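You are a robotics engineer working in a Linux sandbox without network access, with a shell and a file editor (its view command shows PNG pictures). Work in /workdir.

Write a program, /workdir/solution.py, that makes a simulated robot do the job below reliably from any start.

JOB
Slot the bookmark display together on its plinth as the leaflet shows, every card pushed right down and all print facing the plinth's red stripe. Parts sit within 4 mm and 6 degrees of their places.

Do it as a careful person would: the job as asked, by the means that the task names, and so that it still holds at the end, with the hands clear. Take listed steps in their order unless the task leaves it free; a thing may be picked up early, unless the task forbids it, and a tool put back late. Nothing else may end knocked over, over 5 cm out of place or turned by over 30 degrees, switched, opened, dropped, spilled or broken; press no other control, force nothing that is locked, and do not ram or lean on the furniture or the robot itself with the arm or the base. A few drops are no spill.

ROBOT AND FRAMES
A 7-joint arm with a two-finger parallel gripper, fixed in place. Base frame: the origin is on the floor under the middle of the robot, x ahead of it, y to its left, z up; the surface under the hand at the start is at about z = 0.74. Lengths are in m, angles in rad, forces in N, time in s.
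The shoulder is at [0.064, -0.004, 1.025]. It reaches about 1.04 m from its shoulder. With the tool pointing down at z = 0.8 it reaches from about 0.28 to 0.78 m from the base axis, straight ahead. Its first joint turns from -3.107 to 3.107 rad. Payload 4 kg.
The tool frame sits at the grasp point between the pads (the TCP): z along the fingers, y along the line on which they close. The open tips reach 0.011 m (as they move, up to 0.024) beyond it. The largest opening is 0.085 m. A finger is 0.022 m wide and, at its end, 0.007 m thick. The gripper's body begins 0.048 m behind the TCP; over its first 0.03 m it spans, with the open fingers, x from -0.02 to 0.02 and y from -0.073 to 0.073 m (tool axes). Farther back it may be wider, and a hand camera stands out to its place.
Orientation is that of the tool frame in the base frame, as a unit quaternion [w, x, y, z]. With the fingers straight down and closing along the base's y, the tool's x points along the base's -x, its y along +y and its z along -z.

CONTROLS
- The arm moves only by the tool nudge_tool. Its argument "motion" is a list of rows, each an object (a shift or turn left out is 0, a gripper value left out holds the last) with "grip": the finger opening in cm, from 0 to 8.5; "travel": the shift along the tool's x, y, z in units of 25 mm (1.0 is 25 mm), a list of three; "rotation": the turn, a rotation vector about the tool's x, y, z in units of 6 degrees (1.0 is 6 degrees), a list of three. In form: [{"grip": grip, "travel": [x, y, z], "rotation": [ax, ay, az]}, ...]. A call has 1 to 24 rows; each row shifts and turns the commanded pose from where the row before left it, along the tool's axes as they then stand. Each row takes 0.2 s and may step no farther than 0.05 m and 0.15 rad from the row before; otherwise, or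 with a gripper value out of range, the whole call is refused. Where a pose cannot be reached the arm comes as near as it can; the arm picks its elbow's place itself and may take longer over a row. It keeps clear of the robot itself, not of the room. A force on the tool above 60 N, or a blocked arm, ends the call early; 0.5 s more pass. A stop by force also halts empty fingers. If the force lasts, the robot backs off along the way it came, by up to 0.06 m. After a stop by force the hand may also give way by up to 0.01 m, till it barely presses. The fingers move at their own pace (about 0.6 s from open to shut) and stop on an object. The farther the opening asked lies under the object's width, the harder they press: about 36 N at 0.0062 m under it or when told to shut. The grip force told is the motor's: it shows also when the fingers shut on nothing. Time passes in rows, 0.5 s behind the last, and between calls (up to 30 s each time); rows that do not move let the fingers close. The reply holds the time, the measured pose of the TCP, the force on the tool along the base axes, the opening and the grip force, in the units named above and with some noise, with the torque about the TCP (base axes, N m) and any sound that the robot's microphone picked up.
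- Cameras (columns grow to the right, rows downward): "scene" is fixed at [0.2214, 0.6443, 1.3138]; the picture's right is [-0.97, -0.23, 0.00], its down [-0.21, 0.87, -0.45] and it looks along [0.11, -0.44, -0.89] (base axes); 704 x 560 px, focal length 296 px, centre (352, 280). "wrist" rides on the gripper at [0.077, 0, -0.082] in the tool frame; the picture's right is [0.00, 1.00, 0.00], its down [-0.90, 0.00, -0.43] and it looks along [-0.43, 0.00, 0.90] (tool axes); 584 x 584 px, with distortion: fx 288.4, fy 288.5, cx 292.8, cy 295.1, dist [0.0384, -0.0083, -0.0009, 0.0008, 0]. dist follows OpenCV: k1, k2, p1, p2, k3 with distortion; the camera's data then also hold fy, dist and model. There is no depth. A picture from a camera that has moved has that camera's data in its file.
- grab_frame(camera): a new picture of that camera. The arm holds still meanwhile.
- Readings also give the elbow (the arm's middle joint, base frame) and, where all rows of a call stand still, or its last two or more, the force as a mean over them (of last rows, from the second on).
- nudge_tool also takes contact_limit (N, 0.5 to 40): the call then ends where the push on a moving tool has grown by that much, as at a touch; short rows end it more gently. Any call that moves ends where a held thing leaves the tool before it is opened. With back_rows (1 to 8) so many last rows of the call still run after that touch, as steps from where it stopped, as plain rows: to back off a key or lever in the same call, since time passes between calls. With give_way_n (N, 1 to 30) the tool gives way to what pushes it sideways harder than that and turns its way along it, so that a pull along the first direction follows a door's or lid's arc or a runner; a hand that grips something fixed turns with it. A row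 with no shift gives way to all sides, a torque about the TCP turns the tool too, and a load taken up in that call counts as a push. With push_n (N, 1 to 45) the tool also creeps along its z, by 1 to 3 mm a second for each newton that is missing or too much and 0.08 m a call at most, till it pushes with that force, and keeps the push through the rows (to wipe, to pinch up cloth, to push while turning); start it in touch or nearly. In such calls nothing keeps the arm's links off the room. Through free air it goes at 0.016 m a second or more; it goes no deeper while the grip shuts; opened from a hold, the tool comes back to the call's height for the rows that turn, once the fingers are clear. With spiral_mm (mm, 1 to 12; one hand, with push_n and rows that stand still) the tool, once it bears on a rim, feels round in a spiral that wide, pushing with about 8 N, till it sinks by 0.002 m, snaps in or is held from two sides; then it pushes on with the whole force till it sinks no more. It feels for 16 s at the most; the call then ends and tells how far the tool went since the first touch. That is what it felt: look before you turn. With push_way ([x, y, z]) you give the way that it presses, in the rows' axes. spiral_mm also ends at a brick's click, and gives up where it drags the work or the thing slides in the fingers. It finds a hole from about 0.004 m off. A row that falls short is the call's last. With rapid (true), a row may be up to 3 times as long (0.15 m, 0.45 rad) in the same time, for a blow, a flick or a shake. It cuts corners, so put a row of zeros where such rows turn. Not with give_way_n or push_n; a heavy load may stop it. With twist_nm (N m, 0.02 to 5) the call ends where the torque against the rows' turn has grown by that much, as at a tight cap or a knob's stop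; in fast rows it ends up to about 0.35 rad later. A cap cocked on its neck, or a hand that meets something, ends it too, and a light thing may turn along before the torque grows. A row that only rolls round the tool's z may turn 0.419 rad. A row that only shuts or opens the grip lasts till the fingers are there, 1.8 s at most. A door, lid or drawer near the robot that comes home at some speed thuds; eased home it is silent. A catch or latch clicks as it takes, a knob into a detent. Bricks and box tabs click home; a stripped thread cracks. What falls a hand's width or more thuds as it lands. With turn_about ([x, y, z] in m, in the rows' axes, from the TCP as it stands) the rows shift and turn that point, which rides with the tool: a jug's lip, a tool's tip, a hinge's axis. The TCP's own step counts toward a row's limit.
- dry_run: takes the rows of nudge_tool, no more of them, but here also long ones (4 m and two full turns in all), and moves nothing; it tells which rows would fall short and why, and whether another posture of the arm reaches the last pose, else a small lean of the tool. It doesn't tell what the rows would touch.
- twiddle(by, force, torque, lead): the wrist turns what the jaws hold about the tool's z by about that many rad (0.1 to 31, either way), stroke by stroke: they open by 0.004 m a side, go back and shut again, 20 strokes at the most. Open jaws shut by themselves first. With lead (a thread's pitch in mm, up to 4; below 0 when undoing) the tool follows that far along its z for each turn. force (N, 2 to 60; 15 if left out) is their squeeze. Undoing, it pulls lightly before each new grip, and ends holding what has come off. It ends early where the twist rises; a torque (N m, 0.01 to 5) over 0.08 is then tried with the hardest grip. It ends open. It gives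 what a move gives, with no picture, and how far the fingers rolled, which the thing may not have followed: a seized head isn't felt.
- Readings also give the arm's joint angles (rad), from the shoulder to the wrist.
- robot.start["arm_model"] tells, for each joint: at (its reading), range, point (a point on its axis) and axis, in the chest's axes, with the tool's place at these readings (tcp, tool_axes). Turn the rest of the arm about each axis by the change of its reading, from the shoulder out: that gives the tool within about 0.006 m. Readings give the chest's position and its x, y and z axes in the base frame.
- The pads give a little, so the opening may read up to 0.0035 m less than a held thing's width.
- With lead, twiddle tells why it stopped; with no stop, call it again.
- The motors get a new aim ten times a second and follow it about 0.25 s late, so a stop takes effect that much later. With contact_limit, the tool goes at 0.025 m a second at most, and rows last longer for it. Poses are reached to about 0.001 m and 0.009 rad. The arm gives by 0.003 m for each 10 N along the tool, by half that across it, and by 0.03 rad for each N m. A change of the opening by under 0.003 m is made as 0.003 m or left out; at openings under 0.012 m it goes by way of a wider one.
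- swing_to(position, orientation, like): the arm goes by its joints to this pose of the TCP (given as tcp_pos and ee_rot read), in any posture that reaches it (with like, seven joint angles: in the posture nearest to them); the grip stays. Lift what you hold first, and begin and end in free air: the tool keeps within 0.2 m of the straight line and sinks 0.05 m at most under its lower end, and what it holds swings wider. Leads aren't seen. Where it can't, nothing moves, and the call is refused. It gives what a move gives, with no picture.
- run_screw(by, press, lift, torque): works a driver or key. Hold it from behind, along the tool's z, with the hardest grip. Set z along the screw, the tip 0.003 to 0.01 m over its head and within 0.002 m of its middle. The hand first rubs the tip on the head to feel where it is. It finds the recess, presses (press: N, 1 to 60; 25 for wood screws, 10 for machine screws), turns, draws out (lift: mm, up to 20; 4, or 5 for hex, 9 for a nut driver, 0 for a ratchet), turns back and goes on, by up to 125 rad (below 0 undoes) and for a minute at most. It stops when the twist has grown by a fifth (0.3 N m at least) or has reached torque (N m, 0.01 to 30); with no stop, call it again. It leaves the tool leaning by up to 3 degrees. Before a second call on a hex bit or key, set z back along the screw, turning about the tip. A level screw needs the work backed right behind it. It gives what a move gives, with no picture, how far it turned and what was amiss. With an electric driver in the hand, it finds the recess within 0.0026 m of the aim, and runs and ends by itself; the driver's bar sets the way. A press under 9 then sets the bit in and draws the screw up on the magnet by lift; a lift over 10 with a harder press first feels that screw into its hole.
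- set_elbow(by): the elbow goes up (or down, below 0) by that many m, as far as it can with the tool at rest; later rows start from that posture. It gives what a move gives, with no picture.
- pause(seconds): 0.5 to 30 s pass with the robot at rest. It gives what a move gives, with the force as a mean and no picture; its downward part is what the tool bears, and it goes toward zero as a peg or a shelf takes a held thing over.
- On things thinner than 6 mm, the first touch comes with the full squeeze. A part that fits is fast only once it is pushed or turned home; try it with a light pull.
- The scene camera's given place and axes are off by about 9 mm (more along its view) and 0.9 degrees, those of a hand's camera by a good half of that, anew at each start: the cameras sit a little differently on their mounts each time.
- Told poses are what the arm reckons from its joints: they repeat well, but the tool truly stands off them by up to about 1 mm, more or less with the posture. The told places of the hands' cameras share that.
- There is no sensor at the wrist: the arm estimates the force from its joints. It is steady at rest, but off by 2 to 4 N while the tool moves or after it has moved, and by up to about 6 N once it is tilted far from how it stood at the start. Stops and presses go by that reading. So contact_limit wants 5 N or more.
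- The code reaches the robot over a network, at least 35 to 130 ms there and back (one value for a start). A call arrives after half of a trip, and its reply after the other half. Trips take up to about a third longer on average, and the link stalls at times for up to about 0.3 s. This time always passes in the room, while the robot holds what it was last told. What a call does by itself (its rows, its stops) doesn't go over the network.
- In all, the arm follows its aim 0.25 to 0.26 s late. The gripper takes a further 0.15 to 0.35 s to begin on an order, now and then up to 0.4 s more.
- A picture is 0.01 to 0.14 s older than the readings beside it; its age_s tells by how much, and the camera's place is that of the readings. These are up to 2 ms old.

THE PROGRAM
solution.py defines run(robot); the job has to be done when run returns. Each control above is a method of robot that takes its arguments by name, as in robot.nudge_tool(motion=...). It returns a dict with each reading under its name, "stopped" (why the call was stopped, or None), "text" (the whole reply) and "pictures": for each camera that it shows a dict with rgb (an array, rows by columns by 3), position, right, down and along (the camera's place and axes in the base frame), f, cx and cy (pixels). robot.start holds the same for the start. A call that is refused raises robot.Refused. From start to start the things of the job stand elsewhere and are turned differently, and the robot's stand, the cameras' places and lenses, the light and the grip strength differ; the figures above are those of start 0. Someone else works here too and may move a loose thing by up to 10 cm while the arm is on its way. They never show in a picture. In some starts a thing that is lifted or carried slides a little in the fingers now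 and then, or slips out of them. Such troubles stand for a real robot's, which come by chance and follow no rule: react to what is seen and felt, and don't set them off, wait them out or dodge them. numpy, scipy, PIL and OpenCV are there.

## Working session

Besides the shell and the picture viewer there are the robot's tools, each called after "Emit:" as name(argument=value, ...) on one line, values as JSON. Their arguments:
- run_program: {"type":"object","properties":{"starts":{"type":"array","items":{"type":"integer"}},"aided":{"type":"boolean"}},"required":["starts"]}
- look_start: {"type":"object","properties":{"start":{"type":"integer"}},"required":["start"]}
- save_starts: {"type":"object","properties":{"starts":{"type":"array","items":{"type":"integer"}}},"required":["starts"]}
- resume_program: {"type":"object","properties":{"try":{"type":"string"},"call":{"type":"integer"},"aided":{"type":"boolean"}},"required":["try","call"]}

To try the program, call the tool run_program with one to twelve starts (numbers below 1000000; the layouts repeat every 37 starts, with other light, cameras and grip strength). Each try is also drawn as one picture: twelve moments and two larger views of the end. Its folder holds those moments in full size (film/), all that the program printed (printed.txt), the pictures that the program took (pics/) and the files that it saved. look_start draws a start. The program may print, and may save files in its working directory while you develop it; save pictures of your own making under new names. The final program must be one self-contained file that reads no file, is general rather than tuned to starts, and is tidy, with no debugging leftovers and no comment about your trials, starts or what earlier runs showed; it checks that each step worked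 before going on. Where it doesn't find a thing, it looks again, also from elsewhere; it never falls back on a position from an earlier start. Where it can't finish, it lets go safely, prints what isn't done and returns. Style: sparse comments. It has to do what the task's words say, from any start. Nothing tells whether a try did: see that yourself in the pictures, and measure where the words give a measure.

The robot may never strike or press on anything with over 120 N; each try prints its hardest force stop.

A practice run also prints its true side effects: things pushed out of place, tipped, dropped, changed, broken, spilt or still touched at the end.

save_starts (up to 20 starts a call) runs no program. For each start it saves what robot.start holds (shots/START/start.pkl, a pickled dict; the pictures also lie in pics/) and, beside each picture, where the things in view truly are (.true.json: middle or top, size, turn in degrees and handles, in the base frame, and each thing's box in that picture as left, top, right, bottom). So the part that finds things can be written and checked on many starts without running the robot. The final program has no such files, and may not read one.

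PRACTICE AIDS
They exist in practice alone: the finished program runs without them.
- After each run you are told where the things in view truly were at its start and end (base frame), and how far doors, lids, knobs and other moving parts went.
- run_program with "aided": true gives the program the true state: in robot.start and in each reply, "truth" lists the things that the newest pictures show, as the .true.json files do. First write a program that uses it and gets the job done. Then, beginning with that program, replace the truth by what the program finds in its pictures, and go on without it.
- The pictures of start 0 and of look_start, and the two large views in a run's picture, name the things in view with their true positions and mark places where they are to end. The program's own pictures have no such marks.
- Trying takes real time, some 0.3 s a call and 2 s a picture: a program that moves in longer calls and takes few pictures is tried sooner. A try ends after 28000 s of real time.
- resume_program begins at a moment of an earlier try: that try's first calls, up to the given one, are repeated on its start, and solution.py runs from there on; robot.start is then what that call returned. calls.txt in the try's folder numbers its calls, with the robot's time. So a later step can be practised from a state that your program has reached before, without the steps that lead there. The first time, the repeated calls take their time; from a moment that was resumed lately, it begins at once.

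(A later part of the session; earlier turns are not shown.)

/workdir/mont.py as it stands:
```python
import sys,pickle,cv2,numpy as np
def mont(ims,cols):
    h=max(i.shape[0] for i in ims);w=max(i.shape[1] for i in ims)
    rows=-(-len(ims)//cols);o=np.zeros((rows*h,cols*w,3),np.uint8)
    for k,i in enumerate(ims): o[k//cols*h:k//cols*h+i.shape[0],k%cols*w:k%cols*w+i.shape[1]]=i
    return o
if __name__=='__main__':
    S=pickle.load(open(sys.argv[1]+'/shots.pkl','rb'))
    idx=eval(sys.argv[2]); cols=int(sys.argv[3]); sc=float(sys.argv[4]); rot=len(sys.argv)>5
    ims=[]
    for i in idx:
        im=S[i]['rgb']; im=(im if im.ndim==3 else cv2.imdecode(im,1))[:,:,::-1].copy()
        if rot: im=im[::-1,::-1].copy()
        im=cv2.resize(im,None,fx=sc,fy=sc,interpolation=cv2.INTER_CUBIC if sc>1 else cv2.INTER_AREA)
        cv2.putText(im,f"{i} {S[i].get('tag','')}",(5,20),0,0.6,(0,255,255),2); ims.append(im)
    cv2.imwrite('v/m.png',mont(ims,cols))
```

```bash
cd /workdir && cat src/c_arm.py src/d_find.py
```

```text
def reading_pose(reading):
    w, x, y, z = reading["ee_rot"]
    return pose(reading["tcp_pos"], Rotation.from_quat([x, y, z, w]).as_rotvec())


def pointing_down(at, heading, pitch=0.0):
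    """The tool with its x along the heading; a pitch swings the fingers toward that heading."""
    return flat_pose(*at, heading) @ pose(turn=(np.pi, 0, 0)) @ pose(turn=(0, pitch, 0))


def zyz(matrix, branch):
    """Euler angles about z, y and z, with the angle numbered `branch` kept within a quarter turn."""
    angles = np.array([np.arctan2(matrix[1, 2], matrix[0, 2]), np.arccos(np.clip(matrix[2, 2], -1, 1)),
                       np.arctan2(matrix[2, 1], -matrix[2, 0])])
    return wrap(angles * (1, -1, 1) + (np.pi, 0, np.pi)) if abs(angles[branch]) > np.pi / 2 else angles


class Arm:
    """Moves the tool to poses in the base frame, keeping count of the pose that the robot aims at."""

    def __init__(self, robot):
        self.robot = robot
        self.reading = robot.start
        self.aim = self.tool
        self.mount = np.eye(4)
        self.tool_seats = []
        model = robot.start["arm_model"]
        points = np.array(model["point"])
        self.shoulder = np.array(robot.start["chest position"]) + (points[0][0], points[0][1], points[1][2])
        self.upper, self.fore, self.hand = (np.linalg.norm(a - b) for a, b in (
            (points[3], points[1]), (points[5], points[3]), (model["tcp"], points[5])))
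        self.limits = np.array(model["range"])

    @property
    def tool(self):
        return reading_pose(self.reading)

    @property
    def force(self):
        return np.array(self.reading["wrist_force"])

    def azimuth(self, point):
        return np.arctan2(point[1] - self.shoulder[1], point[0] - self.shoulder[0])

    def slack(self, T):
        """How much farther the arm could stretch at this pose."""
        return self.upper + self.fore - np.linalg.norm(apply(T, (0, 0, -self.hand)) - self.shoulder)

    def joints(self, T, swivel=0.0):
        """Joint angles for a pose, with the elbow swung aside from straight up by the swivel."""
        reach = apply(T, (0, 0, -self.hand)) - self.shoulder
        span = np.clip(np.linalg.norm(reach), 0.15, self.upper + self.fore - 1e-4)
        side = Rotation.from_rotvec(swivel * unit(reach)).apply(unit(np.cross((0, 0, 1), reach)))
        lift = np.arccos((self.upper ** 2 + span ** 2 - self.fore ** 2) / (2 * self.upper * span))
        bend = np.arccos((span ** 2 - self.upper ** 2 - self.fore ** 2) / (2 * self.upper * self.fore))
        upper = Rotation.from_rotvec(-lift * side).apply(unit(reach))
        frame = np.column_stack([np.cross(side, upper), side, upper])
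        q1, q2, q3 = zyz(frame, 2)
        q5, q6, q7 = zyz((frame @ pose(turn=(0, bend, 0))[:3, :3]).T @ T[:3, :3], 0)
        return np.array([q1, q2, -q3, bend, -q5, q6, wrap(np.pi - q7)])

    def rows(self, start, end, step):
        turn = turn_of(inv(start) @ end)
        shift = end[:3, 3] - start[:3, 3]
        count = max(1, int(np.ceil(max(np.linalg.norm(shift) / step, np.linalg.norm(turn) / min(0.14, 8 * step)))))
        stops = [shifted(start, shift * i / count) @ pose(turn=turn * i / count) for i in range(count + 1)]
        return [({"travel": ((inv(a) @ b)[:3, 3] / 0.025).tolist(), "rotation": (turn / count / (6 * DEG)).tolist()}, b)
                for a, b in zip(stops, stops[1:])]

    def move(self, *targets, step=0.035, **options):
        """Straight lines through the targets. False if a touch, a lost grip or the arm's reach ended the move."""
        plan = [row for a, b in zip((self.aim,) + targets, targets) for row in self.rows(a, b, step)]
        for first in range(0, len(plan), 24):
            rows, stops = zip(*plan[first:first + 24])
            self.reading = self.robot.nudge_tool(motion=list(rows), **options)
            path, self.aim = (self.aim,) + stops, stops[-1]
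            if self.reading["stopped"] or "out of reach" in self.reading["text"]:
                self.aim = self.nearest_on(path) if "row's line" in self.reading["text"] else self.tool
                return False
        return True

    def nearest_on(self, path):
        at = self.tool[:3, 3]
        near = []
        for a, b in zip(path, path[1:]):
            way = b[:3, 3] - a[:3, 3]
            share = np.clip((at - a[:3, 3]) @ way / max(way @ way, 1e-12), -1, 1)
            near.append(shifted(a, share * way) @ pose(turn=max(share, 0) * turn_of(inv(a) @ b)))
        return min(near, key=lambda T: np.linalg.norm(T[:3, 3] - at))

    def settle(self):
        """Sets the elbow to suit the wrist's roll and makes the robot's aim exact again. For free air only."""
        swivel = 0.15 * self.polar(self.aim, self.reading["joint angles"][6])[3]
        like = self.joints(self.aim, swivel)
        like[6] = np.clip(self.reading["joint angles"][6] + wrap(like[6] - self.reading["joint angles"][6]), *self.limits[6])
        x, y, z, w = Rotation.from_matrix(self.aim[:3, :3]).as_quat()
        try:
            self.reading = self.robot.swing_to(position=self.aim[:3, 3].tolist(), orientation=[w, x, y, z], like=like.tolist())
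        except self.robot.Refused:
            self.aim = self.tool
        if self.reading["stopped"]:
            self.aim = self.tool

    def within_reach(self, T, pivot=(0, 0, 0)):
        """The pose, with the wrist leaning toward the robot about the pivot as far as it takes to get there."""
        azimuth = self.azimuth(T[:3, 3])
        axis = T[:3, :3].T @ (np.sin(azimuth), -np.cos(azimuth), 0)
        for angle in np.arange(0, 40, 0.5) * DEG:
            lean = T @ pose(pivot, axis * angle) @ inv(pose(pivot))
            if self.slack(lean) >= 7 * MM:
                break
        return lean

    def polar(self, T, roll=0.0):
        """Azimuth, radius, height, heading against the azimuth (the one nearest to the wrist's roll) and tilt."""
        azimuth = self.azimuth(T[:3, 3])
        heading = roll + wrap(yaw_of(T) - azimuth - roll)
        tilt = turn_of(inv(pointing_down(T[:3, 3], yaw_of(T))) @ T)
        return np.r_[azimuth, np.linalg.norm((T[:3, 3] - self.shoulder)[:2]), T[2, 3], heading, tilt]

    def from_polar(self, azimuth, radius, z, heading, *tilt):
        x, y = self.shoulder[:2] + radius * np.array([np.cos(azimuth), np.sin(azimuth)])
        return self.within_reach(pointing_down((x, y, z), azimuth + heading) @ pose(turn=tilt))

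    def travel(self, T, height=0.0):
        """Up to a height, round the base and down to the pose; the wrist never rolls through its stop."""
        roll = self.reading["joint angles"][6]
        here = self.polar(self.aim, roll)
        there = self.polar(T, np.clip(roll, -0.2, 0.2))
        up, over = (np.r_[stop[:2], max(stop[2], height), stop[3:]] for stop in (here, there))
        path = []
        for a, b in ((here, up), (up, over), (over, there)):
            count = int(np.ceil(np.max(np.abs(b - a) / (0.05, 0.03, 0.04, 0.09, 0.07, 0.07, 0.07)) - 0.01))
            path += [self.from_polar(*(a + (b - a) * (i + 1) / count)) for i in range(count)]
        return self.move(*path, step=0.048) if path else True

    def feel_down(self, force, spiral_mm):
        way = self.aim[:3, :3].T @ (0, 0, -1)
        self.reading = self.robot.nudge_tool(motion=[{}] * 3, push_n=force, push_way=way.tolist(), spiral_mm=spiral_mm)
        self.aim = self.tool

    def grip(self, opening):
        self.reading = self.robot.nudge_tool(motion=[{"grip": opening * 100}])

    def look(self):
        picture = self.robot.grab_frame(camera="wrist")["pictures"]["wrist"]
        if len(self.tool_seats) < 12:
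            seat = inv(View(picture).told) @ self.tool
            self.tool_seats.append(np.r_[seat[:3, 3], turn_of(seat)])
        seat = np.mean(self.tool_seats, 0)
        view = View(picture, pose(seat[:3], seat[3:]), self.reading["opening"])
        view.mount = self.mount
        return view


# Logs of red over green and of blue over green, against the table's, and how far they may stray.
HUES = dict(side=(-0.81, 0.18, 0.2), yellow=(0.13, -0.89, 0.2), orange=(0.49, -0.55, 0.17), red=(0.85, 0.08, 0.2),
            header=(-0.44, 0.52, 0.2), divider=(-0.09, 0.17, 0.07), plinth=(-0.09, 0.17, 0.07), stripe=(0.45, 0.14, 0.2))
WOOD = (0.12, -0.23)


def likeness(view, hue):
    """How like the hue each pixel is, from 0 to 1."""
    logs = np.log(cv2.GaussianBlur(view.rgb, (0, 0), 0.8) + 8)
    chroma = logs[..., ::2] - logs[..., 1:2]
    wood = (np.abs(chroma - WOOD) < (0.12, 0.1)).all(2) & (logs[..., 1] > np.log(70))
    table, level = (np.median(chroma[wood], 0), np.median(logs[..., 1][wood])) if wood.any() else (WOOD, 5.0)
    *centre, spread = HUES[hue]
    like = np.exp(-0.5 * np.sum((chroma - table - centre) ** 2, 2) / spread ** 2)
    floor = {"divider": -0.65, "plinth": -0.1}.get(hue)
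    return np.float32(like if floor is None else like * np.clip((logs[..., 1] - level - floor) / 0.2, 0, 1))


def marks_of(kind, T):
    """Points that show a part's colour and points just outside of it, as (hue, point, weight)."""
    if kind == "plinth":
        grid = np.array([(x, y, 0) for x in (-94, -76, -40, 0, 40, 76, 94) for y in (-81, -57, -20, 20, 63, 81)]) * MM
        outside = (np.abs(grid[:, :2]) > (0.085, 0.072)).any(1)
        groups = [(kind, grid[~outside], 1), (kind, grid[outside], -1),
                  ("stripe", [(x * MM, -66.8 * MM, 0) for x in range(-70, 71, 20)], 1)]
    else:
        heights = np.arange(0.78, 0.98, 0.012) - T[2, 3]
        grid = np.array([(x, 0, z) for x in np.arange(-7, 8) * 0.012 for z in heights])
        depth = SLABS[kind].depth_at(grid[:, ::2])
        outside = np.array([cv2.pointPolygonTest(cv2.convexHull(np.float32(OUTLINES[kind])), (x / MM, z / MM), True)
                            for x, _, z in grid])
        groups = [(kind, grid[(depth > 4 * MM) & (outside < 22)], 1), (kind, grid[(outside < -3) & (outside > -15)], -1)]
    trust = 0.25 if kind == "divider" else 1
    return [(hue, point, trust * sign / len(points)) for hue, points, sign in groups for point in apply(T, points)]


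def search(views, parts, height, centre, radius, count=4):
    """The likeliest poses, by colour, of a body that stands upright within the radius of the centre."""
    cell, pad = 5 * MM, 40
    half = int(radius / cell)
    axis = np.arange(-half - pad, half + pad + 1) * cell
    floor = np.stack(np.meshgrid(axis + centre[0], axis + centre[1], 0, indexing="ij"), -1)[:, :, 0]
    marks = [mark for kind, T in put(pose((0, 0, height)), parts) if kind in HUES for mark in marks_of(kind, T)]
    likes = {hue: [likeness(view, hue) for view in views] for hue in {mark[0] for mark in marks}}
    layers = {}
    for level in {round(point[2] / MM) for _, point, _ in marks}:
        points = floor + (0, 0, level * MM)
        uvs = [view.project(points) for view in views]
        seen = [view.in_frame(uv) & ~view.behind_hand(points) for view, uv in zip(views, uvs)]
        for hue in likes:
            total = sum(sample(like, uv) * shown for like, uv, shown in zip(likes[hue], uvs, seen))
            layers[hue, level] = np.float32(total / np.maximum(sum(seen), 1))
    yaws = np.arange(0, 360, 3) * DEG
    size = 2 * half + 1
    scores = np.zeros((len(yaws), size, size), np.float32)
    for score, yaw in zip(scores, yaws):
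        turned = apply(flat_pose(0, 0, 0, yaw), [point for _, point, _ in marks])
        for (hue, point, weight), (i, j) in zip(marks, np.round(turned[:, :2] / cell).astype(int) + pad):
            score += np.float32(weight) * layers[hue, round(point[2] / MM)][i:i + size, j:j + size]
    poses = []
    for _ in range(count):
        k, i, j = np.unravel_index(scores.argmax(), scores.shape)
        poses.append(flat_pose(*floor[i + pad, j + pad, :2], height, yaws[k]))
        scores[np.abs(wrap(yaws - yaws[k])) < 10 * DEG, max(i - 3, 0):i + 4, max(j - 3, 0):j + 4] = -1
    return poses


class Hold:
    """A card between the fingers, seen edge-on. The flutes and corners of its cut edge, and the tip of
    its silhouette, show how it has slid since the first view.

    A slide is a shift along the tool's x, y and z and a turn about its y."""

    ANGLES = np.arange(-32, 18, 0.1) * DEG
    LIKELY = np.array([1.2 * MM, MM, 0.03, 4 * DEG])

    def __init__(self, view, kind, card):
        card = pose(turn=np.cross(card[:3, 1] * np.sign(card[1, 1]), (0, 1, 0))) @ card
        self.first = self.card = card = shifted(card, (0, -card[1, 3], 0))
        self.slide, self.match = np.zeros(4), 1.0
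        self.corners = apply(card, np.insert(SLABS[kind].outline, 1, 0, axis=1))
        self.eye = apply(inv(view.tool), view.camera[:3, 3]) * (1, 0, 1)
        rim = apply(card, SLABS[kind].rim(0.05 * MM)[0])
        bins = np.round(self.bearing(rim) / (0.25 * DEG))
        order = np.lexsort((np.linalg.norm(rim - self.eye, axis=1), bins))
        band = rim[order[np.unique(bins[order], return_index=True)[1]]][:-5]
        band = band[(band[:, 0] > 0.016) & (self.bearing(band) > -52 * DEG)]
        self.band = band + np.array([(0, y, 0) for y in (-MM, 0, MM)])[:, None]
        self.pattern = self.patterns(view, self.slide[None])[0]

    def bearing(self, points):
        rays = points - self.eye
        return np.arctan2(rays[..., 0], rays[..., 2])

    @staticmethod
    def moved(points, slides):
        x, y, z = points.reshape(-1, 3).T.astype(np.float32)
        along, across, down, turn = slides.T[:, :, None].astype(np.float32)
        return np.stack([along + x * np.cos(turn) + z * np.sin(turn), across + y,
                         down + z * np.cos(turn) - x * np.sin(turn)], -1)

    def patterns(self, view, slides):
        grey = np.log(cv2.GaussianBlur(view.rgb.mean(2), (0, 0), 0.8) + 15)
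        level = sample(grey, view.pixels(apply(inv(view.camera) @ view.tool, self.moved(self.band, slides))))
        level = level.reshape(-1, self.band.shape[1])
        return unit((level - cv2.GaussianBlur(level, (0, 1), 10)).reshape(len(slides), -1))

    def tips(self, view, slides):
        """How clearly the picture shows the card's silhouette ending where each slide has it end."""
        fan = self.eye + 0.15 * np.column_stack([np.sin(self.ANGLES), 0 * self.ANGLES, np.cos(self.ANGLES)])
        lines = fan + np.array([(0, y, 0) for y in (-0.008, 0, 0.008)])[:, None]
        left, middle, right = np.log(sample(view.rgb, view.project(apply(view.tool, lines))) + 15)
        odd = np.minimum(np.minimum(*(np.linalg.norm(middle - beside, axis=1) for beside in (left, right))), 0.8)
        ending = np.convolve(odd, np.repeat((-1, 0, 1), (15, 1, 15)) / 15, "same")
        return np.interp(self.bearing(self.moved(self.corners, slides)).max(1), self.ANGLES[15:-15], ending[15:-15])

    def update(self, view):
        def merits(slides):
            match = self.patterns(view, slides) @ self.pattern
            return match + 0.25 * self.tips(view, slides) - 0.01 * np.sum((slides / self.LIKELY) ** 2, 1), match

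        def grid(spans, counts):
            return np.stack(np.meshgrid(*map(np.linspace, -spans, spans, counts)), -1).reshape(-1, 4)

        slides = grid(np.array([1.5 * MM, 0, 0.024, 8 * DEG]), (5, 1, 61, 21)) + (0, 0, 0.015, 0)
        slides = np.vstack([self.slide, slides[np.argsort(-merits(slides)[0])[:12]]])
        for size in (1, 1, 0.5, 0.5, 0.25, 0.25, 0.12):
            steps = grid(size * np.array([0.5 * MM, 0.4 * MM, 0.5 * MM, 0.5 * DEG]), (3, 3, 3, 3))
            near = slides[:, None] + steps
            merit, match = (values.reshape(len(slides), -1) for values in merits(near.reshape(-1, 4)))
            slides = near[np.arange(len(slides)), merit.argmax(1)]
        self.slide, self.match = slides[merit.max(1).argmax()], match.flat[merit.argmax()]
        self.card = pose(self.slide[:3] * (1, 0, 1), (0, self.slide[3], 0)) @ self.first
```

```bash
cd /workdir && cat src/e_job.py; cat dev/dbg.py dev/off.py /tmp/sh2.py
```

```text
PLINTH = [("plinth", np.eye(4))]
LOOSE_CAMERA = (0.05, 0.05, 0.01, 0.02, 0.02, 0.5)
OPEN = 0.014
CLEAR_Z = 0.99


class Unfinished(Exception):
    pass


class Dropped(Exception):
    pass


class Card:
    """`seat` is its place on the plinth, `entry` how far over that it starts to slot in, `grip` where it is held."""

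    def __init__(self, name, x, y, z, yaw, entry, grip):
        self.name, self.kind = name, name.split()[0]
        self.seat = flat_pose(x * MM, y * MM, z * MM, yaw * DEG)
        self.entry, self.grip = entry * MM, np.insert(grip, 1, 0) * MM
        self.corners = np.insert(SLABS[self.kind].outline, 1, 0, axis=1)
        self.parts = [(self.kind, np.eye(4))]
        self.printed = self.kind not in ("side", "divider")
        self.pose = None
        self.placed = False


class Holder:
    """A grooved holder and the cards that still stand in it, each with its pose in the holder's frame."""

    def __init__(self, *cards):
        self.cards = {card: pose((0, across * MM, -card.corners[:, 2].min())) for card, across in cards}
        self.rails = [("rails", pose((0, across * MM, 0))) for _, across in cards]
        self.pose = None

    @property
    def parts(self):
        return [(card.kind, local) for card, local in self.cards.items()] + self.rails

    def stand_at(self, T):
        self.pose = T
        for card, local in self.cards.items():
            card.pose = T @ local


def level(T, z):
    return flat_pose(T[0, 3], T[1, 3], z, yaw_of(T))


def best_of(fits):
    return max(fits, key=lambda fit: fit.share * min(fit.count / 100, 1))


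class Job:
    def __init__(self, robot):
        self.robot, self.arm = robot, Arm(robot)
        self.plinth = None
        self.cards = first, second, yellow, orange, red, divider, header = (
            Card("side card 1", SIDE_X, 0, 0, 90, 11, (8, 71)),
            Card("side card 2", -SIDE_X, 0, 0, 90, 11, (8, 71)),
            Card("yellow tier", 0, ROW_Y[0], 0, 0, 60, (0, 56)),
            Card("orange tier", 0, ROW_Y[1], 0, 0, 80, (0, 78)),
            Card("red tier", 0, ROW_Y[2], 0, 0, 101, (0, 108)),
            Card("divider", 0, 0, 0, 90, 116, (9, 114)),
            Card("header", 0, ROW_Y[3], 56, 0, 56, (0, 115)))
        self.holders = (Holder((first, -55), (second, 55), (divider, 0)),
                        Holder((yellow, -72), (orange, -24), (red, 24), (header, 72)))

    @property
    def display(self):
        return PLINTH + [(card.kind, card.seat) for card in self.cards if card.placed]

    def around(self, card=None):
        """Everything that may hide the card."""
        solids = put(self.plinth, self.display)
        solids += [part for holder in self.holders if holder.pose is not None for part in put(holder.pose, holder.rails)]
        return solids + [(other.kind, other.pose) for other in self.cards
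                         if other is not card and not other.placed and other.pose is not None]

    def overview(self, azimuth):
        self.arm.travel(self.arm.from_polar(min(azimuth, 100 * DEG), 0.28, 1.05, 0, 0, 35 * DEG, 0), 1.03)
        return self.arm.look()

    def crossview(self, side):
        """A view from over the plinth, to its left or right."""
        azimuth, radius = self.arm.polar(self.plinth)[:2]
        self.arm.travel(self.arm.from_polar(azimuth, radius - 0.05, 1.05, side * 85 * DEG, 0, 30 * DEG, 0), 1.03)
        return self.arm.look()

    def spot_plinth(self, view):
        eye, along = view.camera[:3, 3], view.camera[:3, 2]
        centre = eye + along * (TABLE_Z - eye[2]) / along[2]
        fit = best_of(Fit([view], self.display, guess, (0.012, 0.012, 0, 0, 0, 0.08), LOOSE_CAMERA)
                      for guess in search([view], self.display, PLINTH_TOP, centre, 0.5))
        return fit.pose if fit.good(0.8) else None

    def scene(self):
        return View(self.robot.grab_frame(camera="scene")["pictures"]["scene"])

    def survey(self):
        """Finds the plinth, sets the hand camera right by it, and finds the holders."""
        arm = self.arm
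        for turn in np.array([0, 0, -35, 35, -70, 70]) * DEG:
            seen = self.spot_plinth(self.scene())
            azimuth = arm.azimuth(seen[:3, 3]) if seen is not None else arm.azimuth(self.robot.start["tcp_pos"]) + turn
            views = [self.overview(azimuth)]
            arm.settle()
            seen = self.spot_plinth(views[0])
            if seen is None:
                continue
            azimuth = arm.azimuth(seen[:3, 3])
            for heading, back, height in ((100, 0.04, 0.18), (0, 0.03, 0.2), (-100, 0.04, 0.18)):
                over = pointing_down((*seen[:2, 3], PLINTH_TOP + height), azimuth + heading * DEG)
                arm.travel(over @ pose((-back, 0, 0)), 0.94)
                views.append(arm.look())
            for span in (0.02, 0.006):
                fits = [Fit([view], PLINTH, seen, (span, span, span, 0, 0, 0), LOOSE_CAMERA) for view in views]
                mount, seen, misfit = calibrate(views, [fit.pose for fit in fits])
                for view in views:
                    view.mount = mount
            if misfit < 0.8 and all(fit.good() for fit in fits):
                arm.mount, self.plinth = mount, seen
                return self.find_holders(self.holders, views[:1])
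        raise Unfinished("the plinth was not found")

    def find_holders(self, holders, views=()):
        azimuth = self.arm.azimuth(self.plinth[:3, 3])
        views = [*views, self.crossview(-1), self.overview(azimuth - 25 * DEG),
                 self.overview(azimuth + 25 * DEG), self.crossview(1)]
        for holder in holders:
            fit = best_of(fit_standing(views, holder.parts, guess, 0.012, put(self.plinth, self.display))
                          for guess in search(views, holder.parts, GROOVE_FLOOR, self.plinth[:3, 3], 0.45))
            if fit.good(0.55):
                holder.stand_at(level(fit.pose, GROOVE_FLOOR))

    def grasp_for(self, card):
        """The tool's pose on the card: the camera over its tall end, or else the way round that rolls the wrist less."""
        return min((pointing_down(card.grip, heading) for heading in ((0, np.pi) if card.printed else (0,))),
                   key=lambda G: max(abs(self.arm.polar(T @ G)[3]) for T in (card.pose, self.plinth @ card.seat)))

    def close_look(self, card):
        """A view of the card's face, from its printed or its more open side."""
        G = self.grasp_for(card)
        middle = card.corners.mean(0)
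        top = apply(card.pose, card.corners)[:, 2].max()
        points, solids = apply(card.pose, EDGES[card.kind].points[::4]), self.around(card)

        def stand(side):
            T = card.pose @ pointing_down((middle[0], side * 0.09, 0), yaw_of(G)) @ pose((-0.025, 0, 0))
            return pointing_down((*T[:2, 3], max(top + 0.06, 0.94)), yaw_of(T))

        def hidden(T):
            eye = apply(T, (0.077, 0, -0.082))
            return np.any([SLABS[kind].blocks(apply(inv(S), points), apply(inv(S), eye))
                           for kind, S in solids if kind in SLABS], 0).mean() - 0.3 * self.arm.slack(T)

        self.arm.travel(min(map(stand, (-1,) if card.printed else (-1, 1)), key=hidden), CLEAR_Z)
        self.arm.settle()
        return self.arm.look()

    def locate(self, card):
        for _ in range(3):
            if card.pose is not None:
                view = self.close_look(card)
                fit = fit_standing([view], card.parts, card.pose, 0.012, self.around(card))
                if fit.good(0.55):
                    card.pose = level(fit.pose, card.pose[2, 3])
                    return
            self.find_holders([holder for holder in self.holders if card in holder.cards])
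        raise Unfinished(f"the {card.name} was not found")

    def grab(self, card):
        """Shuts the fingers on the card where it stands."""
        arm = self.arm
        leans = sorted(np.ndindex(17, 31), key=lambda lean: np.hypot(4 * (lean[0] - 8), lean[1] - 15))
        for across, along in leans:
            grasp = card.pose @ self.grasp_for(card) @ pose(turn=((across - 8) * DEG, (along - 15) * DEG, 0))
            if arm.slack(shifted(grasp, (0, 0, 0.03))) > 5 * MM:
                break
        arm.travel(arm.within_reach(shifted(grasp, 0.065 * card.pose[:3, 2])), 0.94)
        if not fit_standing([arm.look()], card.parts, card.pose, 0, self.around(card)).good(0.4):
            return None
        above = arm.aim
        if arm.move(grasp, contact_limit=8):
            arm.grip(0)
            if 0.002 < arm.reading["opening"] < 0.007:
                return Hold(arm.look(), card.kind, inv(arm.tool) @ card.pose)
            arm.grip(OPEN)
        arm.move(above)
        return None

    def still_held(self):
        if self.arm.reading["opening"] < 0.002:
            raise Dropped

    def watch(self, hold):
        self.still_held()
        view = self.arm.look()
        hold.update(view)
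        if hold.match < 0.8:
            self.arm.grip(0)
            self.still_held()
        return view

    def release(self):
        self.arm.grip(OPEN)
        self.arm.move(self.arm.tool @ pose((0, 0, -0.06)))

    def lift(self, hold):
        """Lifts the card from its groove. If it has slid far, sets it back for a new grip."""
        start = self.arm.aim
        self.arm.move(shifted(start, (0, 0, 0.03)), step=0.015)
        self.watch(hold)
        if hold.slide[2] < 0.014:
            return True
        self.arm.move(start, contact_limit=6)
        self.release()
        return False

    def over_seat(self, card, hold, height, aside=0.0):
        """The tool's pose that has the card upright at that height over its seat."""
        T = self.plinth @ card.seat @ pose((0, aside, height)) @ inv(hold.card)
        return self.arm.within_reach(T, hold.card[:3, 3])

    def sight(self, card, hold):
        """Measures the card in the hand and the display under it. False if the display is not there."""
        view = self.watch(hold)
        return self.follow_display(view, [(card.kind, view.tool @ hold.card)])

    def follow_display(self, view, in_front):
        fit = fit_standing([view], self.display, self.plinth, 0.008, in_front)
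        if fit.good(0.5):
            self.plinth = level(fit.pose, PLINTH_TOP)
        return fit.good(0.5)

    def carry(self, card, hold):
        tops = [apply(T, np.insert(SLABS[kind].outline, 1, 0, axis=1))[:, 2].max()
                for kind, T in self.around(card) if kind in SLABS]
        clear = max(tops) + 0.025 - card.corners[:, 2].min()
        for _ in range(4):
            high = self.over_seat(card, hold, max(clear - (self.plinth @ card.seat)[2, 3], card.entry + 0.03), 0.02)
            self.arm.travel(high, high[2, 3])
            if self.sight(card, hold):
                return
            seen = self.spot_plinth(self.scene())
            if seen is not None:
                self.plinth = level(seen, PLINTH_TOP)
        raise Unfinished("the plinth was lost from view")

    def gap(self, card, T):
        """How high the card's higher end is over its seat."""
        ends = [(x, 0, 0) for x in (-SIDE_X * MM, SIDE_X * MM)]
        return apply(inv(self.plinth @ card.seat) @ T, ends)[:, 2].max()

    def press(self, card, hold, aside=0.0):
        """Pushes the card down; where it catches, feels round for the slots."""
        for feel in (False, True, False):
            if feel:
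                self.arm.feel_down(15, 2.5)
            else:
                self.arm.move(self.over_seat(card, hold, -0.009, aside), contact_limit=15, step=0.006)
            self.watch(hold)
            if self.gap(card, self.arm.tool @ hold.card) < 3.5 * MM:
                return True
        return False

    def insert(self, card, hold):
        for aside in np.array([0, 0, 0.8, -0.8, 1.6, -1.6]) * MM:
            self.arm.move(self.over_seat(card, hold, card.entry + 0.01), contact_limit=12)
            if not self.sight(card, hold):
                self.carry(card, hold)
                continue
            self.arm.move(self.over_seat(card, hold, card.entry + 0.005, aside))
            if self.press(card, hold, aside):
                return True
        return False

    def seated(self, card):
        card.pose = self.plinth @ card.seat
        view = self.close_look(card)
        self.follow_display(view, [(card.kind, card.pose)])
        fit = Fit([view], card.parts, self.plinth @ card.seat, (0, 0, 0.012, 0, 0.06, 0),
                  (1 * MM, 0.5 * MM, 0.02, 0.01, 0.1, 0.01), self.around(card))
        card.pose = fit.pose
        return fit.good(0.5) and self.gap(card, card.pose) < 2.5 * MM

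    def place(self, card):
        for _ in range(6):
            try:
                self.locate(card)
                hold = self.grab(card)
                if hold is None or not self.lift(hold):
                    continue
                self.carry(card, hold)
                if not self.insert(card, hold):
                    raise Unfinished(f"the {card.name} does not go in")
                self.release()
            except Dropped:
                self.arm.grip(OPEN)
                continue
            if not self.seated(card):
                raise Unfinished(f"the {card.name} is not right down")
            card.placed = True
            for holder in self.holders:
                holder.cards.pop(card, None)
            return
        raise Unfinished(f"the {card.name} could not be taken")


def run(robot):
    job = Job(robot)
    try:
        job.arm.grip(OPEN)
        job.survey()
        for card in job.cards:
            job.place(card)
    except Unfinished as why:
        print("Not done:", why)


import pickle, sys
np.set_printoptions(precision=1, suppress=True, linewidth=200)
SHOTS = []
LAST = {}
LOG = open('log.txt', 'w')
def log(*a, **k): print(*a, file=LOG, flush=True, **k)
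def both(*a): print(*a); log(*a)
def p6(T): return np.r_[T[:3, 3] * 1000, turn_of(T) / DEG]
_feel = Arm.feel_down
def feel(self, *a): print('  feel', LAST['card']); return _feel(self, *a)
Arm.feel_down = feel
def callers():
    f, out = sys._getframe(2), []
    while f:
        if isinstance(f.f_locals.get('self'), Job) and not f.f_code.co_name.startswith('<') and f.f_code.co_name != 'g': out.append(f.f_code.co_name)
        f = f.f_back
    return out
def keep(view, arm, tag):
    job = LAST['job']
    SHOTS.append(dict(rgb=cv2.imencode('.png', view.rgb.astype(np.uint8))[1], told=view.told, tool=view.tool, opening=view.opening, mount=view.mount, tag=tag,
        focal=view.focal, centre=view.centre, dist=view.dist, time=arm.reading['time'], aim=arm.aim, truth=LAST.get('truth'), card=LAST.get('card'),
        plinth=job.plinth, cards=[(c.kind, c.pose, c.placed) for c in job.cards], holders=[h.pose for h in job.holders]))
    log(f'[{len(SHOTS) - 1}] {tag} t={arm.reading["time"]} call={LAST["calls"]}')
_look = Arm.look
def look(self):
    view = _look(self); keep(view, self, '<'.join(callers()[:3])); return view
Arm.look = look
_scene = Job.scene
def scene(self):
    view = _scene(self); keep(view, self.arm, 'scene'); return view
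Job.scene = scene
def truth_off(kind, T):
    """True middle in the estimated frame (mm), true tilt, yaw error."""
    ts = [t for t in LAST.get('truth') or [] if t['name'].startswith('display' if kind == 'plinth' else kind)]
    if not ts: return ''
    mid = np.array([0, 0, -0.006]) if kind == 'plinth' else np.insert((SLABS[kind].outline.min(0) + SLABS[kind].outline.max(0)) / 2, 1, 0)
    t = min(ts, key=lambda t: np.linalg.norm(t['centre'] - apply(T, mid)))
    yaw = wrap((t['yaw'] + (90 if kind in ('side', 'divider') else 0)) * DEG - yaw_of(T)) / DEG
    return f"true{(apply(inv(T), t['centre']) - mid) * 1000} yaw {yaw:.1f} tilt {np.degrees(np.arccos(min(T[2, 2], 1))):.0f}/{t.get('tilt', 0)}"
_fit = Fit.__init__
def fit(self, views, parts, guess, *a, **k):
    _fit(self, views, parts, guess, *a, **k)
    log('    fit', parts[0][0], len(parts), f'{self.share:.2f} {self.count}', p6(inv(guess) @ self.pose), truth_off(parts[0][0], self.pose @ parts[0][1]))
Fit.__init__ = fit
_upd = Hold.update
def upd(self, view):
    _upd(self, view)
    log(f'    hold {self.match:.2f} ', self.slide / (MM, MM, MM, DEG), truth_off(LAST['card'].split()[0], view.tool @ self.card))
Hold.update = upd
_cal = calibrate
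def calibrate(*a):
    r = _cal(*a); log('    cal', p6(r[0]), f'{r[2]:.2f}', truth_off('plinth', r[1])); return r
def traced(name, short=False):
    f = getattr(Job, name)
    def g(self, *a, **k):
        if name == 'place': LAST['card'] = a[0].name; log('=====', a[0].name)
        try: r = f(self, *a, **k)
        except Dropped:
            log(f'  {name} DROPPED')
            if name == 'still_held': both('DROP', LAST['card'], callers()[:3], 't', self.arm.reading['time'], self.arm.reading['tcp_pos'], 'call', LAST['calls'])
            raise
        if name == 'gap': log(f'    gap {r * 1000:.1f} F', self.arm.force)
        elif name != 'still_held':
            log(f'  {name} ->', r if isinstance(r, (bool, np.bool_, type(None))) else 'ok')
            if short and (r is None or (isinstance(r, (bool, np.bool_)) and not r)): print('  no', name, LAST['card'], 'call', LAST['calls'])
        return r
    setattr(Job, name, g)
for n in ('place', 'gap', 'still_held', 'carry', 'locate'): traced(n)
for n in ('grab', 'lift', 'press', 'sight', 'seated'): traced(n, True)
_job = Job.__init__
def job_init(self, robot):
    LAST['job'] = self; LAST['calls'] = 0
    for name in ('nudge_tool', 'swing_to', 'pause', 'set_elbow', 'grab_frame', 'dry_run'):
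        def wrapper(_f=getattr(robot, name), _n=name, **kw):
            LAST['calls'] += 1
            r = _f(**kw)
            if _n == 'grab_frame': LAST['truth'] = r.get('truth')
            elif _n != 'dry_run' and (r['stopped'] or 'out of reach' in r['text']):
                log('   ', _n, len(kw.get('motion', [])), kw.get('contact_limit'), 'tcp', r['tcp_pos'], 'F', r['wrist_force'], 'o', r['opening'], 'STOP', str(r['stopped'])[:90], [l for l in r['text'].split('\n') if 'reach' in l or 'joint angles' in l] if 'out of reach' in r['text'] else '')
                if 'out of reach' in r['text'] or (r['stopped'] and not kw.get('contact_limit') and 'left the tool' not in r['stopped'] and not kw.get('push_n')): print('  stop', callers()[:3], str(r['stopped'])[:60], 'call', LAST['calls'])
            return r
        setattr(robot, name, wrapper)
    _job(self, robot)
Job.__init__ = job_init
_run = run
def run(robot):
    try:
        _run(robot)
        job = LAST['job']
        if not all(c.placed for c in job.cards) and job.plinth is not None and job.arm.reading['opening'] > 0.008:
            for d in (25, 0, -25): job.overview(job.arm.azimuth(job.plinth[:3, 3]) + d * DEG)
            job.scene()
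    finally:
        pickle.dump(SHOTS, open('shots.pkl', 'wb'))
        print('t', LAST['job'].arm.reading['time'], 'calls', LAST['calls'])
import sys,glob,pickle,time,cv2,numpy as np
sys.path.insert(0,'/workdir')
from mont import mont
for f in sorted(glob.glob('/workdir/src/*.py')): exec(compile(open(f).read(),f,'exec'))
np.set_printoptions(precision=2, suppress=True, linewidth=200)
def p6(T): return np.r_[T[:3, 3] * 1000, turn_of(T) / DEG]
def shots(run): return pickle.load(open(f'/workdir/runs/{run}/shots.pkl','rb'))
def view(s,mount=None):
    rgb=s['rgb'] if s['rgb'].ndim==3 else cv2.imdecode(s['rgb'],1)
    T=s['told']
    v=View(dict(rgb=rgb,f=s['focal'][0],fy=s['focal'][1],cx=s['centre'][0],cy=s['centre'][1],dist=s['dist'],position=T[:3,3],right=T[:3,0],down=T[:3,1],along=T[:3,2]),None if s['tool'] is None else inv(T)@s['tool'],s['opening'])
    v.mount=s['mount'] if mount is None else mount
    return v
def things(s):
    T={}
    for t in s['truth'] or []: T.setdefault(t['name'].split()[0],[]).append(t)
    return T
def tagged(S,tag): return [s for s in S if s['tag'].startswith(tag)]
def bgr(v): return np.ascontiguousarray(v.rgb[:,:,::-1].astype(np.uint8))
def label(im,t): cv2.putText(im,str(t),(5,20),0,0.6,(0,255,255),2); return im
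def dots(im,uv,col=(255,0,255),sc=1,r=1):
    for p in uv: cv2.circle(im,(int(((p[0]+.5)*sc-.5)*16),int(((p[1]+.5)*sc-.5)*16)),r*12,col,-1,cv2.LINE_AA,4)
    return im
def show(ims,cols,sc=1,name='m'):
    o=mont(ims,cols); cv2.imwrite(f'/workdir/v/{name}.png',cv2.resize(o,None,fx=sc,fy=sc,interpolation=cv2.INTER_AREA) if sc!=1 else o)
RUNS=[r.split('/')[-1] for r in sorted(glob.glob('/workdir/runs/018_*'),key=lambda r:int(r.split('start')[1]))]
def true_card(t):
    k=t['name'].split()[0]
    o=SLABS[k].outline; mid=(o.min(0)+o.max(0))/2
    yaw=t['yaw']*DEG
    return k,flat_pose(*t['centre'],yaw)
def start_cards(S):
    T={}
    for s in tagged(S,'overview'):
        for k,v in things(s).items():
            if len(v)>=len(T.get(k,[])): T[k]=v
    out=[]
    for k in OUTLINES:
        for t in T.get(k,[]):
            o=SLABS[k].outline; mid=(o.min(0)+o.max(0))/2
            out.append((k,flat_pose(*t['centre'][:2],0.746-o[:,1].min(),(t['yaw']+(90 if k in('side','divider') else 0))*DEG)@pose((-mid[0],0,0))))
    return out,T
TIER_RACK=[(k,flat_pose(0,n*MM,0,0)) for k,n in (('yellow',-72),('orange',-24),('red',24),('header',72))]
SIDE_RACK=[('side',flat_pose(0,-55*MM,11*MM,0)),('side',flat_pose(0,55*MM,11*MM,0)),('divider',flat_pose(0,0,0,0))]
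def rails(parts): return [('rails',pose((0,T[1,3],0))) for k,T in parts]
exec(open('/workdir/dev/off.py').read())
ims=[]
for a in sys.argv[3:]:
    run,idx=a.split(':'); S=shots(run)
    for i in map(int,idx.split(',')):
        s=S[i]; im=bgr(view(s)); ims.append(label(cv2.resize(im,(584,584)) if im.shape[0]!=584 else im,f"{run[9:]}:{i} {s['tag']}"))
show(ims,int(sys.argv[1]),float(sys.argv[2]))
```

```bash
cd /workdir && grep -n -B3 -A2 "reach" runs/023_start27/log.txt runs/023_start34/log.txt | cut -c1-700; tail -40 runs/023_start0/log.txt | cut -c1-220
```

```text
runs/023_start27/log.txt-34-    fit yellow 8 0.27 3235 [13.4  1.   0.8 -0.  -0.   5.9] true[12.   3.1 -0.3] yaw 2.1 tilt 0/0
runs/023_start27/log.txt-35-    fit yellow 8 0.28 3231 [-12.3   2.1   0.3   0.    0.    5.7] true[-6.9 -0.3  0.2] yaw 2.3 tilt 0/0
runs/023_start27/log.txt-36-===== side card 1
runs/023_start27/log.txt:37:    nudge_tool 19 None tcp [0.4278, 0.3987, 1.0422] F [-1.2, -1.9, 0.5] o 0.0136 STOP None ['joint angles: [3.061, -0.991, 1.536, 1.3, 0.695, 1.426, 0.803]', 'out of reach, approached as far as the arm can: row 3 (row 3: joint 1 at its end (1 is at the shoulder); short by 0.011 m and 0.035 rad)']
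runs/023_start27/log.txt-38-[9] close_look<locate<place t=57.6 call=22
runs/023_start27/log.txt-39-    fit side 1 0.82 401 [-0.4  0.1 -0.   0.   0.   0. ] true[ 1.1  0.6 -0.5] yaw -0.5 tilt 0/0
--
runs/023_start34/log.txt-34-    fit yellow 8 0.83 4008 [-10.5 -11.   -1.3   0.   -0.   -1. ] true[ 0.2 -0.5  1.8] yaw -0.0 tilt 0/0
runs/023_start34/log.txt-35-    fit yellow 8 0.37 4057 [12.   1.4 -0.5 -0.  -0.  -0.9] true[16.   0.1  1. ] yaw -0.1 tilt 0/0
runs/023_start34/log.txt-36-===== side card 1
runs/023_start34/log.txt:37:    nudge_tool 24 None tcp [0.2318, 0.3797, 1.0204] F [0.7, 0.1, 0.2] o 0.014 STOP None ['joint angles: [3.06, -0.489, 1.592, 1.864, 0.511, 1.042, -0.01]', 'out of reach, approached as far as the arm can: row 12 (row 12: joint 1 at its end (1 is at the shoulder); short by 0.003 m and 0.035 rad)']
runs/023_start34/log.txt-38-[9] close_look<locate<place t=55.9 call=22
runs/023_start34/log.txt-39-    fit side 1 0.91 379 [ 0.2 -0.3 -0.5  0.   0.   0.2] true[-0.1  0.7 -0. ] yaw -0.3 tilt 0/0
--
runs/023_start34/log.txt-59-    hold 0.88  [ 0.2  0.  -0.   0.2] true[ 0.4 -0.7 -0.4] yaw 0.1 tilt 0/0
runs/023_start34/log.txt-60-    gap -0.1 F [-1.5 -1.1  1.6]
runs/023_start34/log.txt-61-  press -> True
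runs/023_start34/log.txt:62:    nudge_tool 10 None tcp [0.2247, 0.3899, 0.9593] F [0.6, 1.0, 0.8] o 0.014 STOP None ['joint angles: [1.71, 0.415, 0.761, 1.733, -0.312, 1.117, -3.053]', "out of reach, approached as far as the arm can: row 3 (row 3: the arm would meet the robot's body; short by 0.031 m and 0.0 rad)"]
runs/023_start34/log.txt-63-[16] close_look<seated<place t=90.4 call=42
runs/023_start34/log.txt-64-    fit plinth 1 1.00 420 [-0.6  0.2  0.3 -0.   0.   0.1] true[-0.1 -0.3 -0.3] yaw 0.0 tilt 0/0
--
runs/023_start34/log.txt-67-  seated -> True
runs/023_start34/log.txt-68-  place -> None
runs/023_start34/log.txt-69-===== side card 2
runs/023_start34/log.txt:70:    nudge_tool 24 None tcp [0.2247, 0.3898, 0.9588] F [0.5, 0.9, 0.8] o 0.014 STOP None ['joint angles: [1.71, 0.417, 0.761, 1.733, -0.312, 1.117, -3.053]', "out of reach, approached as far as the arm can: row 1 (row 1: the arm would meet the robot's body; short by 0.031 m and 0.0 rad)"]
runs/023_start34/log.txt-71-[17] close_look<locate<place t=91.5 call=45
runs/023_start34/log.txt-72-    fit side 1 0.94 304 [-0.9 -1.8 -0.5 -0.  -0.   0.4] true[ 1.   2.3 -0. ] yaw -0.6 tilt 0/0
  lift -> True
    nudge_tool 24 None tcp [0.5757, 0.2384, 0.9585] F [-0.1, 1.0, 0.1] o 0.0 STOP stopped in row 4: the held thing left the tool; the commanded pose is now the measured one 
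  still_held DROPPED
DROP yellow tier ['watch', 'sight', 'carry'] t 175.7 [0.5757, 0.2384, 0.9585] call 94
  sight DROPPED
  carry DROPPED
[34] close_look<locate<place t=179.4 call=98
    fit yellow 1 0.32 243 [-9.8  2.9  0.1 -0.  -0.   0.1] true[  7.9 -43.1 -24.6] yaw -0.5 tilt 0/114
[35] crossview<find_holders<locate t=183.1 call=100
[36] overview<find_holders<locate t=187.1 call=102
[37] overview<find_holders<locate t=191.3 call=104
[38] crossview<find_holders<locate t=197.7 call=106
    fit yellow 8 0.70 2373 [-2.3 -0.  -0.4 -0.  -0.  -1.3] true[ -3.3 -40.  -24.1] yaw -0.7 tilt 0/114
    fit yellow 8 0.48 2449 [ 4.   5.1  0.1 -0.   0.   7.3] true[  5.2 -39.9 -24.6] yaw 2.7 tilt 0/114
    fit yellow 8 0.43 2400 [ 9.9 13.3 -0.3 -0.   0.  -0.8] true[ -2.3 -35.9 -24.2] yaw -1.2 tilt 0/114
    fit yellow 8 0.35 2473 [12.6 13.1  0.4  0.  -0.   7.6] true[ 15.2 -31.4 -24.9] yaw 5.4 tilt 0/114
[39] close_look<locate<place t=209.8 call=110
    fit yellow 1 0.32 243 [-10.9   3.1   0.1  -0.   -0.   -0.2] true[  7.7 -43.  -24.6] yaw -0.5 tilt 0/114
[40] crossview<find_holders<locate t=213.4 call=112
[41] overview<find_holders<locate t=217.6 call=114
[42] overview<find_holders<locate t=221.8 call=116
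[43] crossview<find_holders<locate t=228.2 call=118
    fit yellow 8 0.67 2378 [-2.9  0.   0.  -0.  -0.  -1.2] true[ -2.8 -40.  -24.5] yaw -0.8 tilt 0/114
    fit yellow 8 0.46 2456 [ 3.5  4.9 -0.2  0.   0.   7.3] true[  5.8 -39.8 -24.3] yaw 2.7 tilt 0/114
    fit yellow 8 0.52 2397 [14.2  3.3  0.2 -0.  -0.  -1.2] true[  0.4 -39.7 -24.7] yaw -0.8 tilt 0/114
    fit yellow 8 0.35 2480 [12.3 13.   0.8  0.  -0.   7.8] true[ 15.1 -31.4 -25.3] yaw 5.2 tilt 0/114
[44] close_look<locate<place t=240.1 call=122
    fit yellow 1 0.33 242 [-10.5   2.9   0.1  -0.   -0.   -0.3] true[  8.  -42.8 -24.6] yaw -0.4 tilt 0/114
[45] crossview<find_holders<locate t=243.8 call=124
[46] overview<find_holders<locate t=247.9 call=126
[47] overview<find_holders<locate t=252.1 call=128
[48] crossview<find_holders<locate t=258.6 call=130
    fit yellow 8 0.68 2374 [-2.5  0.2 -0.2 -0.  -0.  -1.2] true[ -3.3 -40.2 -24.3] yaw -0.8 tilt 0/114
    fit yellow 8 0.47 2445 [ 3.8  4.9 -0.  -0.   0.   7.2] true[  5.7 -39.8 -24.5] yaw 2.8 tilt 0/114
    fit yellow 8 0.44 2395 [ 9.9 13.5 -0.2 -0.   0.  -0.9] true[ -2.3 -36.2 -24.3] yaw -1.1 tilt 0/114
    fit yellow 8 0.34 2467 [12.4 13.   0.5 -0.  -0.   7.5] true[ 15.5 -31.3 -25. ] yaw 5.5 tilt 0/114
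[49] overview t=265.0 call=132
[50] overview t=267.4 call=134
[51] overview t=269.9 call=136
[52] scene t=269.9 call=137
```

```bash
cd /workdir && ls runs/023_start0 runs/023_start0/film; sed -n 1,400p runs/023_start34/log.txt | grep -n -A40 "===== divider" | cut -c1-200 | head -70
```

```text
runs/023_start0:
calls.txt
film
film.png
log.txt
pics
printed.txt
shots.pkl
solution.py

runs/023_start0/film:
00_0s.png
01_16s.png
02_35s.png
03_62s.png
04_87s.png
05_109s.png
06_121s.png
07_147s.png
08_177s.png
09_210s.png
10_252s.png
11_270s.png
205:===== divider
206-[53] close_look<locate<place t=286.5 call=156
207-    fit divider 1 0.93 311 [ 1.1 -2.4 -0.1 -0.  -0.   0.5] true[-0.3  0.4 -0.4] yaw 0.4 tilt 0/0
208-  locate -> None
209-[54] grab<place t=288.1 call=158
210-    fit divider 1 0.72 175 [ 0.4 -0.7  0.  -0.  -0.   1.2] true[-0.7  1.3 -0.5] yaw -0.8 tilt 0/0
211-[55] grab<place t=292.6 call=161
212-  grab -> ok
213-[56] watch<lift<place t=294.0 call=163
214-    hold 0.97  [ 1.1  0.1 25.5  1.2] true[-0.9 -0.1  1.9] yaw -0.4 tilt 1/0
215-    nudge_tool 1 6 tcp [0.1321, 0.5706, 0.8839] F [-0.8, 1.9, 0.4] o 0.0039 STOP stopped in row 1: the force on the tool changed by as much as was asked; the commanded pos 
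216-  lift -> False
217-[57] close_look<locate<place t=301.4 call=169
218-    fit divider 1 0.92 312 [ 2.2 -0.7 -0.3 -0.   0.  -0.1] true[-0.3  0.5 -0.2] yaw 0.5 tilt 0/0
219-  locate -> None
220-[58] grab<place t=303.2 call=171
221-    fit divider 1 0.84 175 [ 0.3  0.1 -0.1 -0.   0.   0.9] true[-0.7  0.6 -0.4] yaw -0.4 tilt 0/0
222-[59] grab<place t=307.9 call=174
223-  grab -> ok
224-[60] watch<lift<place t=309.3 call=176
225-    hold 0.97  [ 1.4 -0.1  1.   2.9] true[-4.   0.   1.7] yaw 0.5 tilt 3/0
226-  lift -> True
227-[61] watch<sight<carry t=317.1 call=179
228-    hold 0.91  [ 1.2 -0.1  1.2  2.9] true[-3.4 -0.2  2.4] yaw -0.2 tilt 0/3
229-    fit plinth 6 0.87 1619 [ 0.1 -0.1 -1.6 -0.   0.   0.1] true[0.2 0.4 1.6] yaw -0.5 tilt 0/0
230-  sight -> True
231-  carry -> None
232-[62] watch<sight<insert t=320.3 call=181
233-    hold 0.85  [ 0.4 -0.   1.1  1.8] true[-2.2 -0.4  1.4] yaw 0.7 tilt 1/3
234-    fit plinth 6 0.85 1357 [-0.1 -0.3 -1.2  0.   0.  -0. ] true[0.3 0.7 1.2] yaw -0.5 tilt 0/0
235-  sight -> True
236-    nudge_tool 22 15 tcp [0.276, 0.3528, 0.9366] F [0.4, -0.1, 1.7] o 0.0039 STOP stopped in row 11: the force on the tool changed by as much as was asked; the commanded po 
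237-[63] watch<press<insert t=325.0 call=184
238-    hold 0.88  [-0.5  0.  -1.2  2.6] true[-0.3 -0.4 -1.2] yaw -0.3 tilt 1/1
239-    gap 72.7 F [ 0.4 -0.1  1.7]
240-[64] watch<press<insert t=346.7 call=186
241-    hold 0.90  [-0.6  0.  -1.   2. ] true[-0.5 -0.1  0.3] yaw -0.1 tilt 1/1
242-    gap 0.4 F [4.7 0.9 7.1]
243-  press -> True
244-[65] close_look<seated<place t=353.2 call=191
245-    fit plinth 6 0.90 1412 [-1.5  1.1 -1.6 -0.   0.   0.9] true[-0.4 -0.7  1.6] yaw -0.4 tilt 0/0
```

```bash
cd /workdir && python3 /tmp/sh2.py 3 1 023_start0:31,32,33,34,35,38 && cat runs/023_start0/calls.txt | sed -n 85,100p | cut -c1-200; python3 - <<'E'
import pickle
d=pickle.load(open('/workdir/shots/0/start.pkl','rb'))
print(d.keys()); print(d['arm_model']); print(d['text'][:1500] if 'text' in d else '')
E
```

```text
85 166.1 s swing_to
86 166.2 s grab_frame
87 167.9 s nudge_tool
88 168.0 s grab_frame
89 171.2 s nudge_tool
90 172.5 s nudge_tool
91 172.6 s grab_frame
92 173.8 s nudge_tool
93 173.8 s grab_frame
94 175.7 s nudge_tool
95 176.9 s nudge_tool
96 178.6 s nudge_tool
97 179.4 s swing_to
98 179.4 s grab_frame
99 183.1 s nudge_tool
100 183.1 s grab_frame
dict_keys(['stopped', 'text', 'time', 'tcp_pos', 'ee_rot', 'wrist_force', 'ft_torque', 'opening', 'grasp_force', 'joint angles', 'elbow', 'chest position', 'chest axes', 'pictures', 'arm_model'])
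{'at': [0.80652, 0.49934, 0.00698, 1.39626, -0.00279, 1.24459, 2.34241], 'range': [[-3.05433, 3.05433], [-2.19911, 2.19911], [-3.05433, 3.05433], [0.03491, 2.53073], [-3.05433, 3.05433], [-2.04204, 2.04204], [-3.05433, 3.05433]], 'point': [[0.06, 0.0, -0.1284], [0.0639, -0.0037, 0.0], [0.1382, 0.0646, 0.1847], [0.2034, 0.1418, 0.3693], [0.3365, 0.2878, 0.3028], [0.4064, 0.3599, 0.269], [0.4065, 0.3601, 0.1015]], 'axis': [[0.0, 0.0, 1.0], [-0.7218, 0.6921, 0.0], [-0.3314, -0.3457, -0.8779], [-0.7176, 0.6965, -0.0034], [-0.6608, -0.6793, 0.3192], [-0.717, 0.6971, -0.0007], [-0.0015, -0.0005, 1.0]], 'slides': [False, False, False, False, False, False, False], 'tcp': [0.4067, 0.3601, -0.0405], 'tool_axes': [[-1.0, -0.0002, -0.0015], [-0.0002, 1.0, 0.0005], [0.0015, 0.0005, -1.0]]}
time: 0.0
tcp_pos: [0.4069, 0.36, 0.9843]
ee_rot: [0.001, 0.0, 1.0, 0.0]
wrist_force: [0.0, 0.0, 0.0]
ft_torque: [0.0, 0.0, 0.0]
opening: 0.0852
grasp_force: 0.1
joint angles: [0.806, 0.499, 0.007, 1.396, -0.003, 1.244, 2.342]
elbow: [0.2031, 0.1421, 1.3941]
chest position: [0.0, -0.0001, 1.0248]
chest axes: [[1.0, -0.0002, 0.0], [0.0002, 1.0, 0.0], [0.0, 0.0, 1.0]]
```

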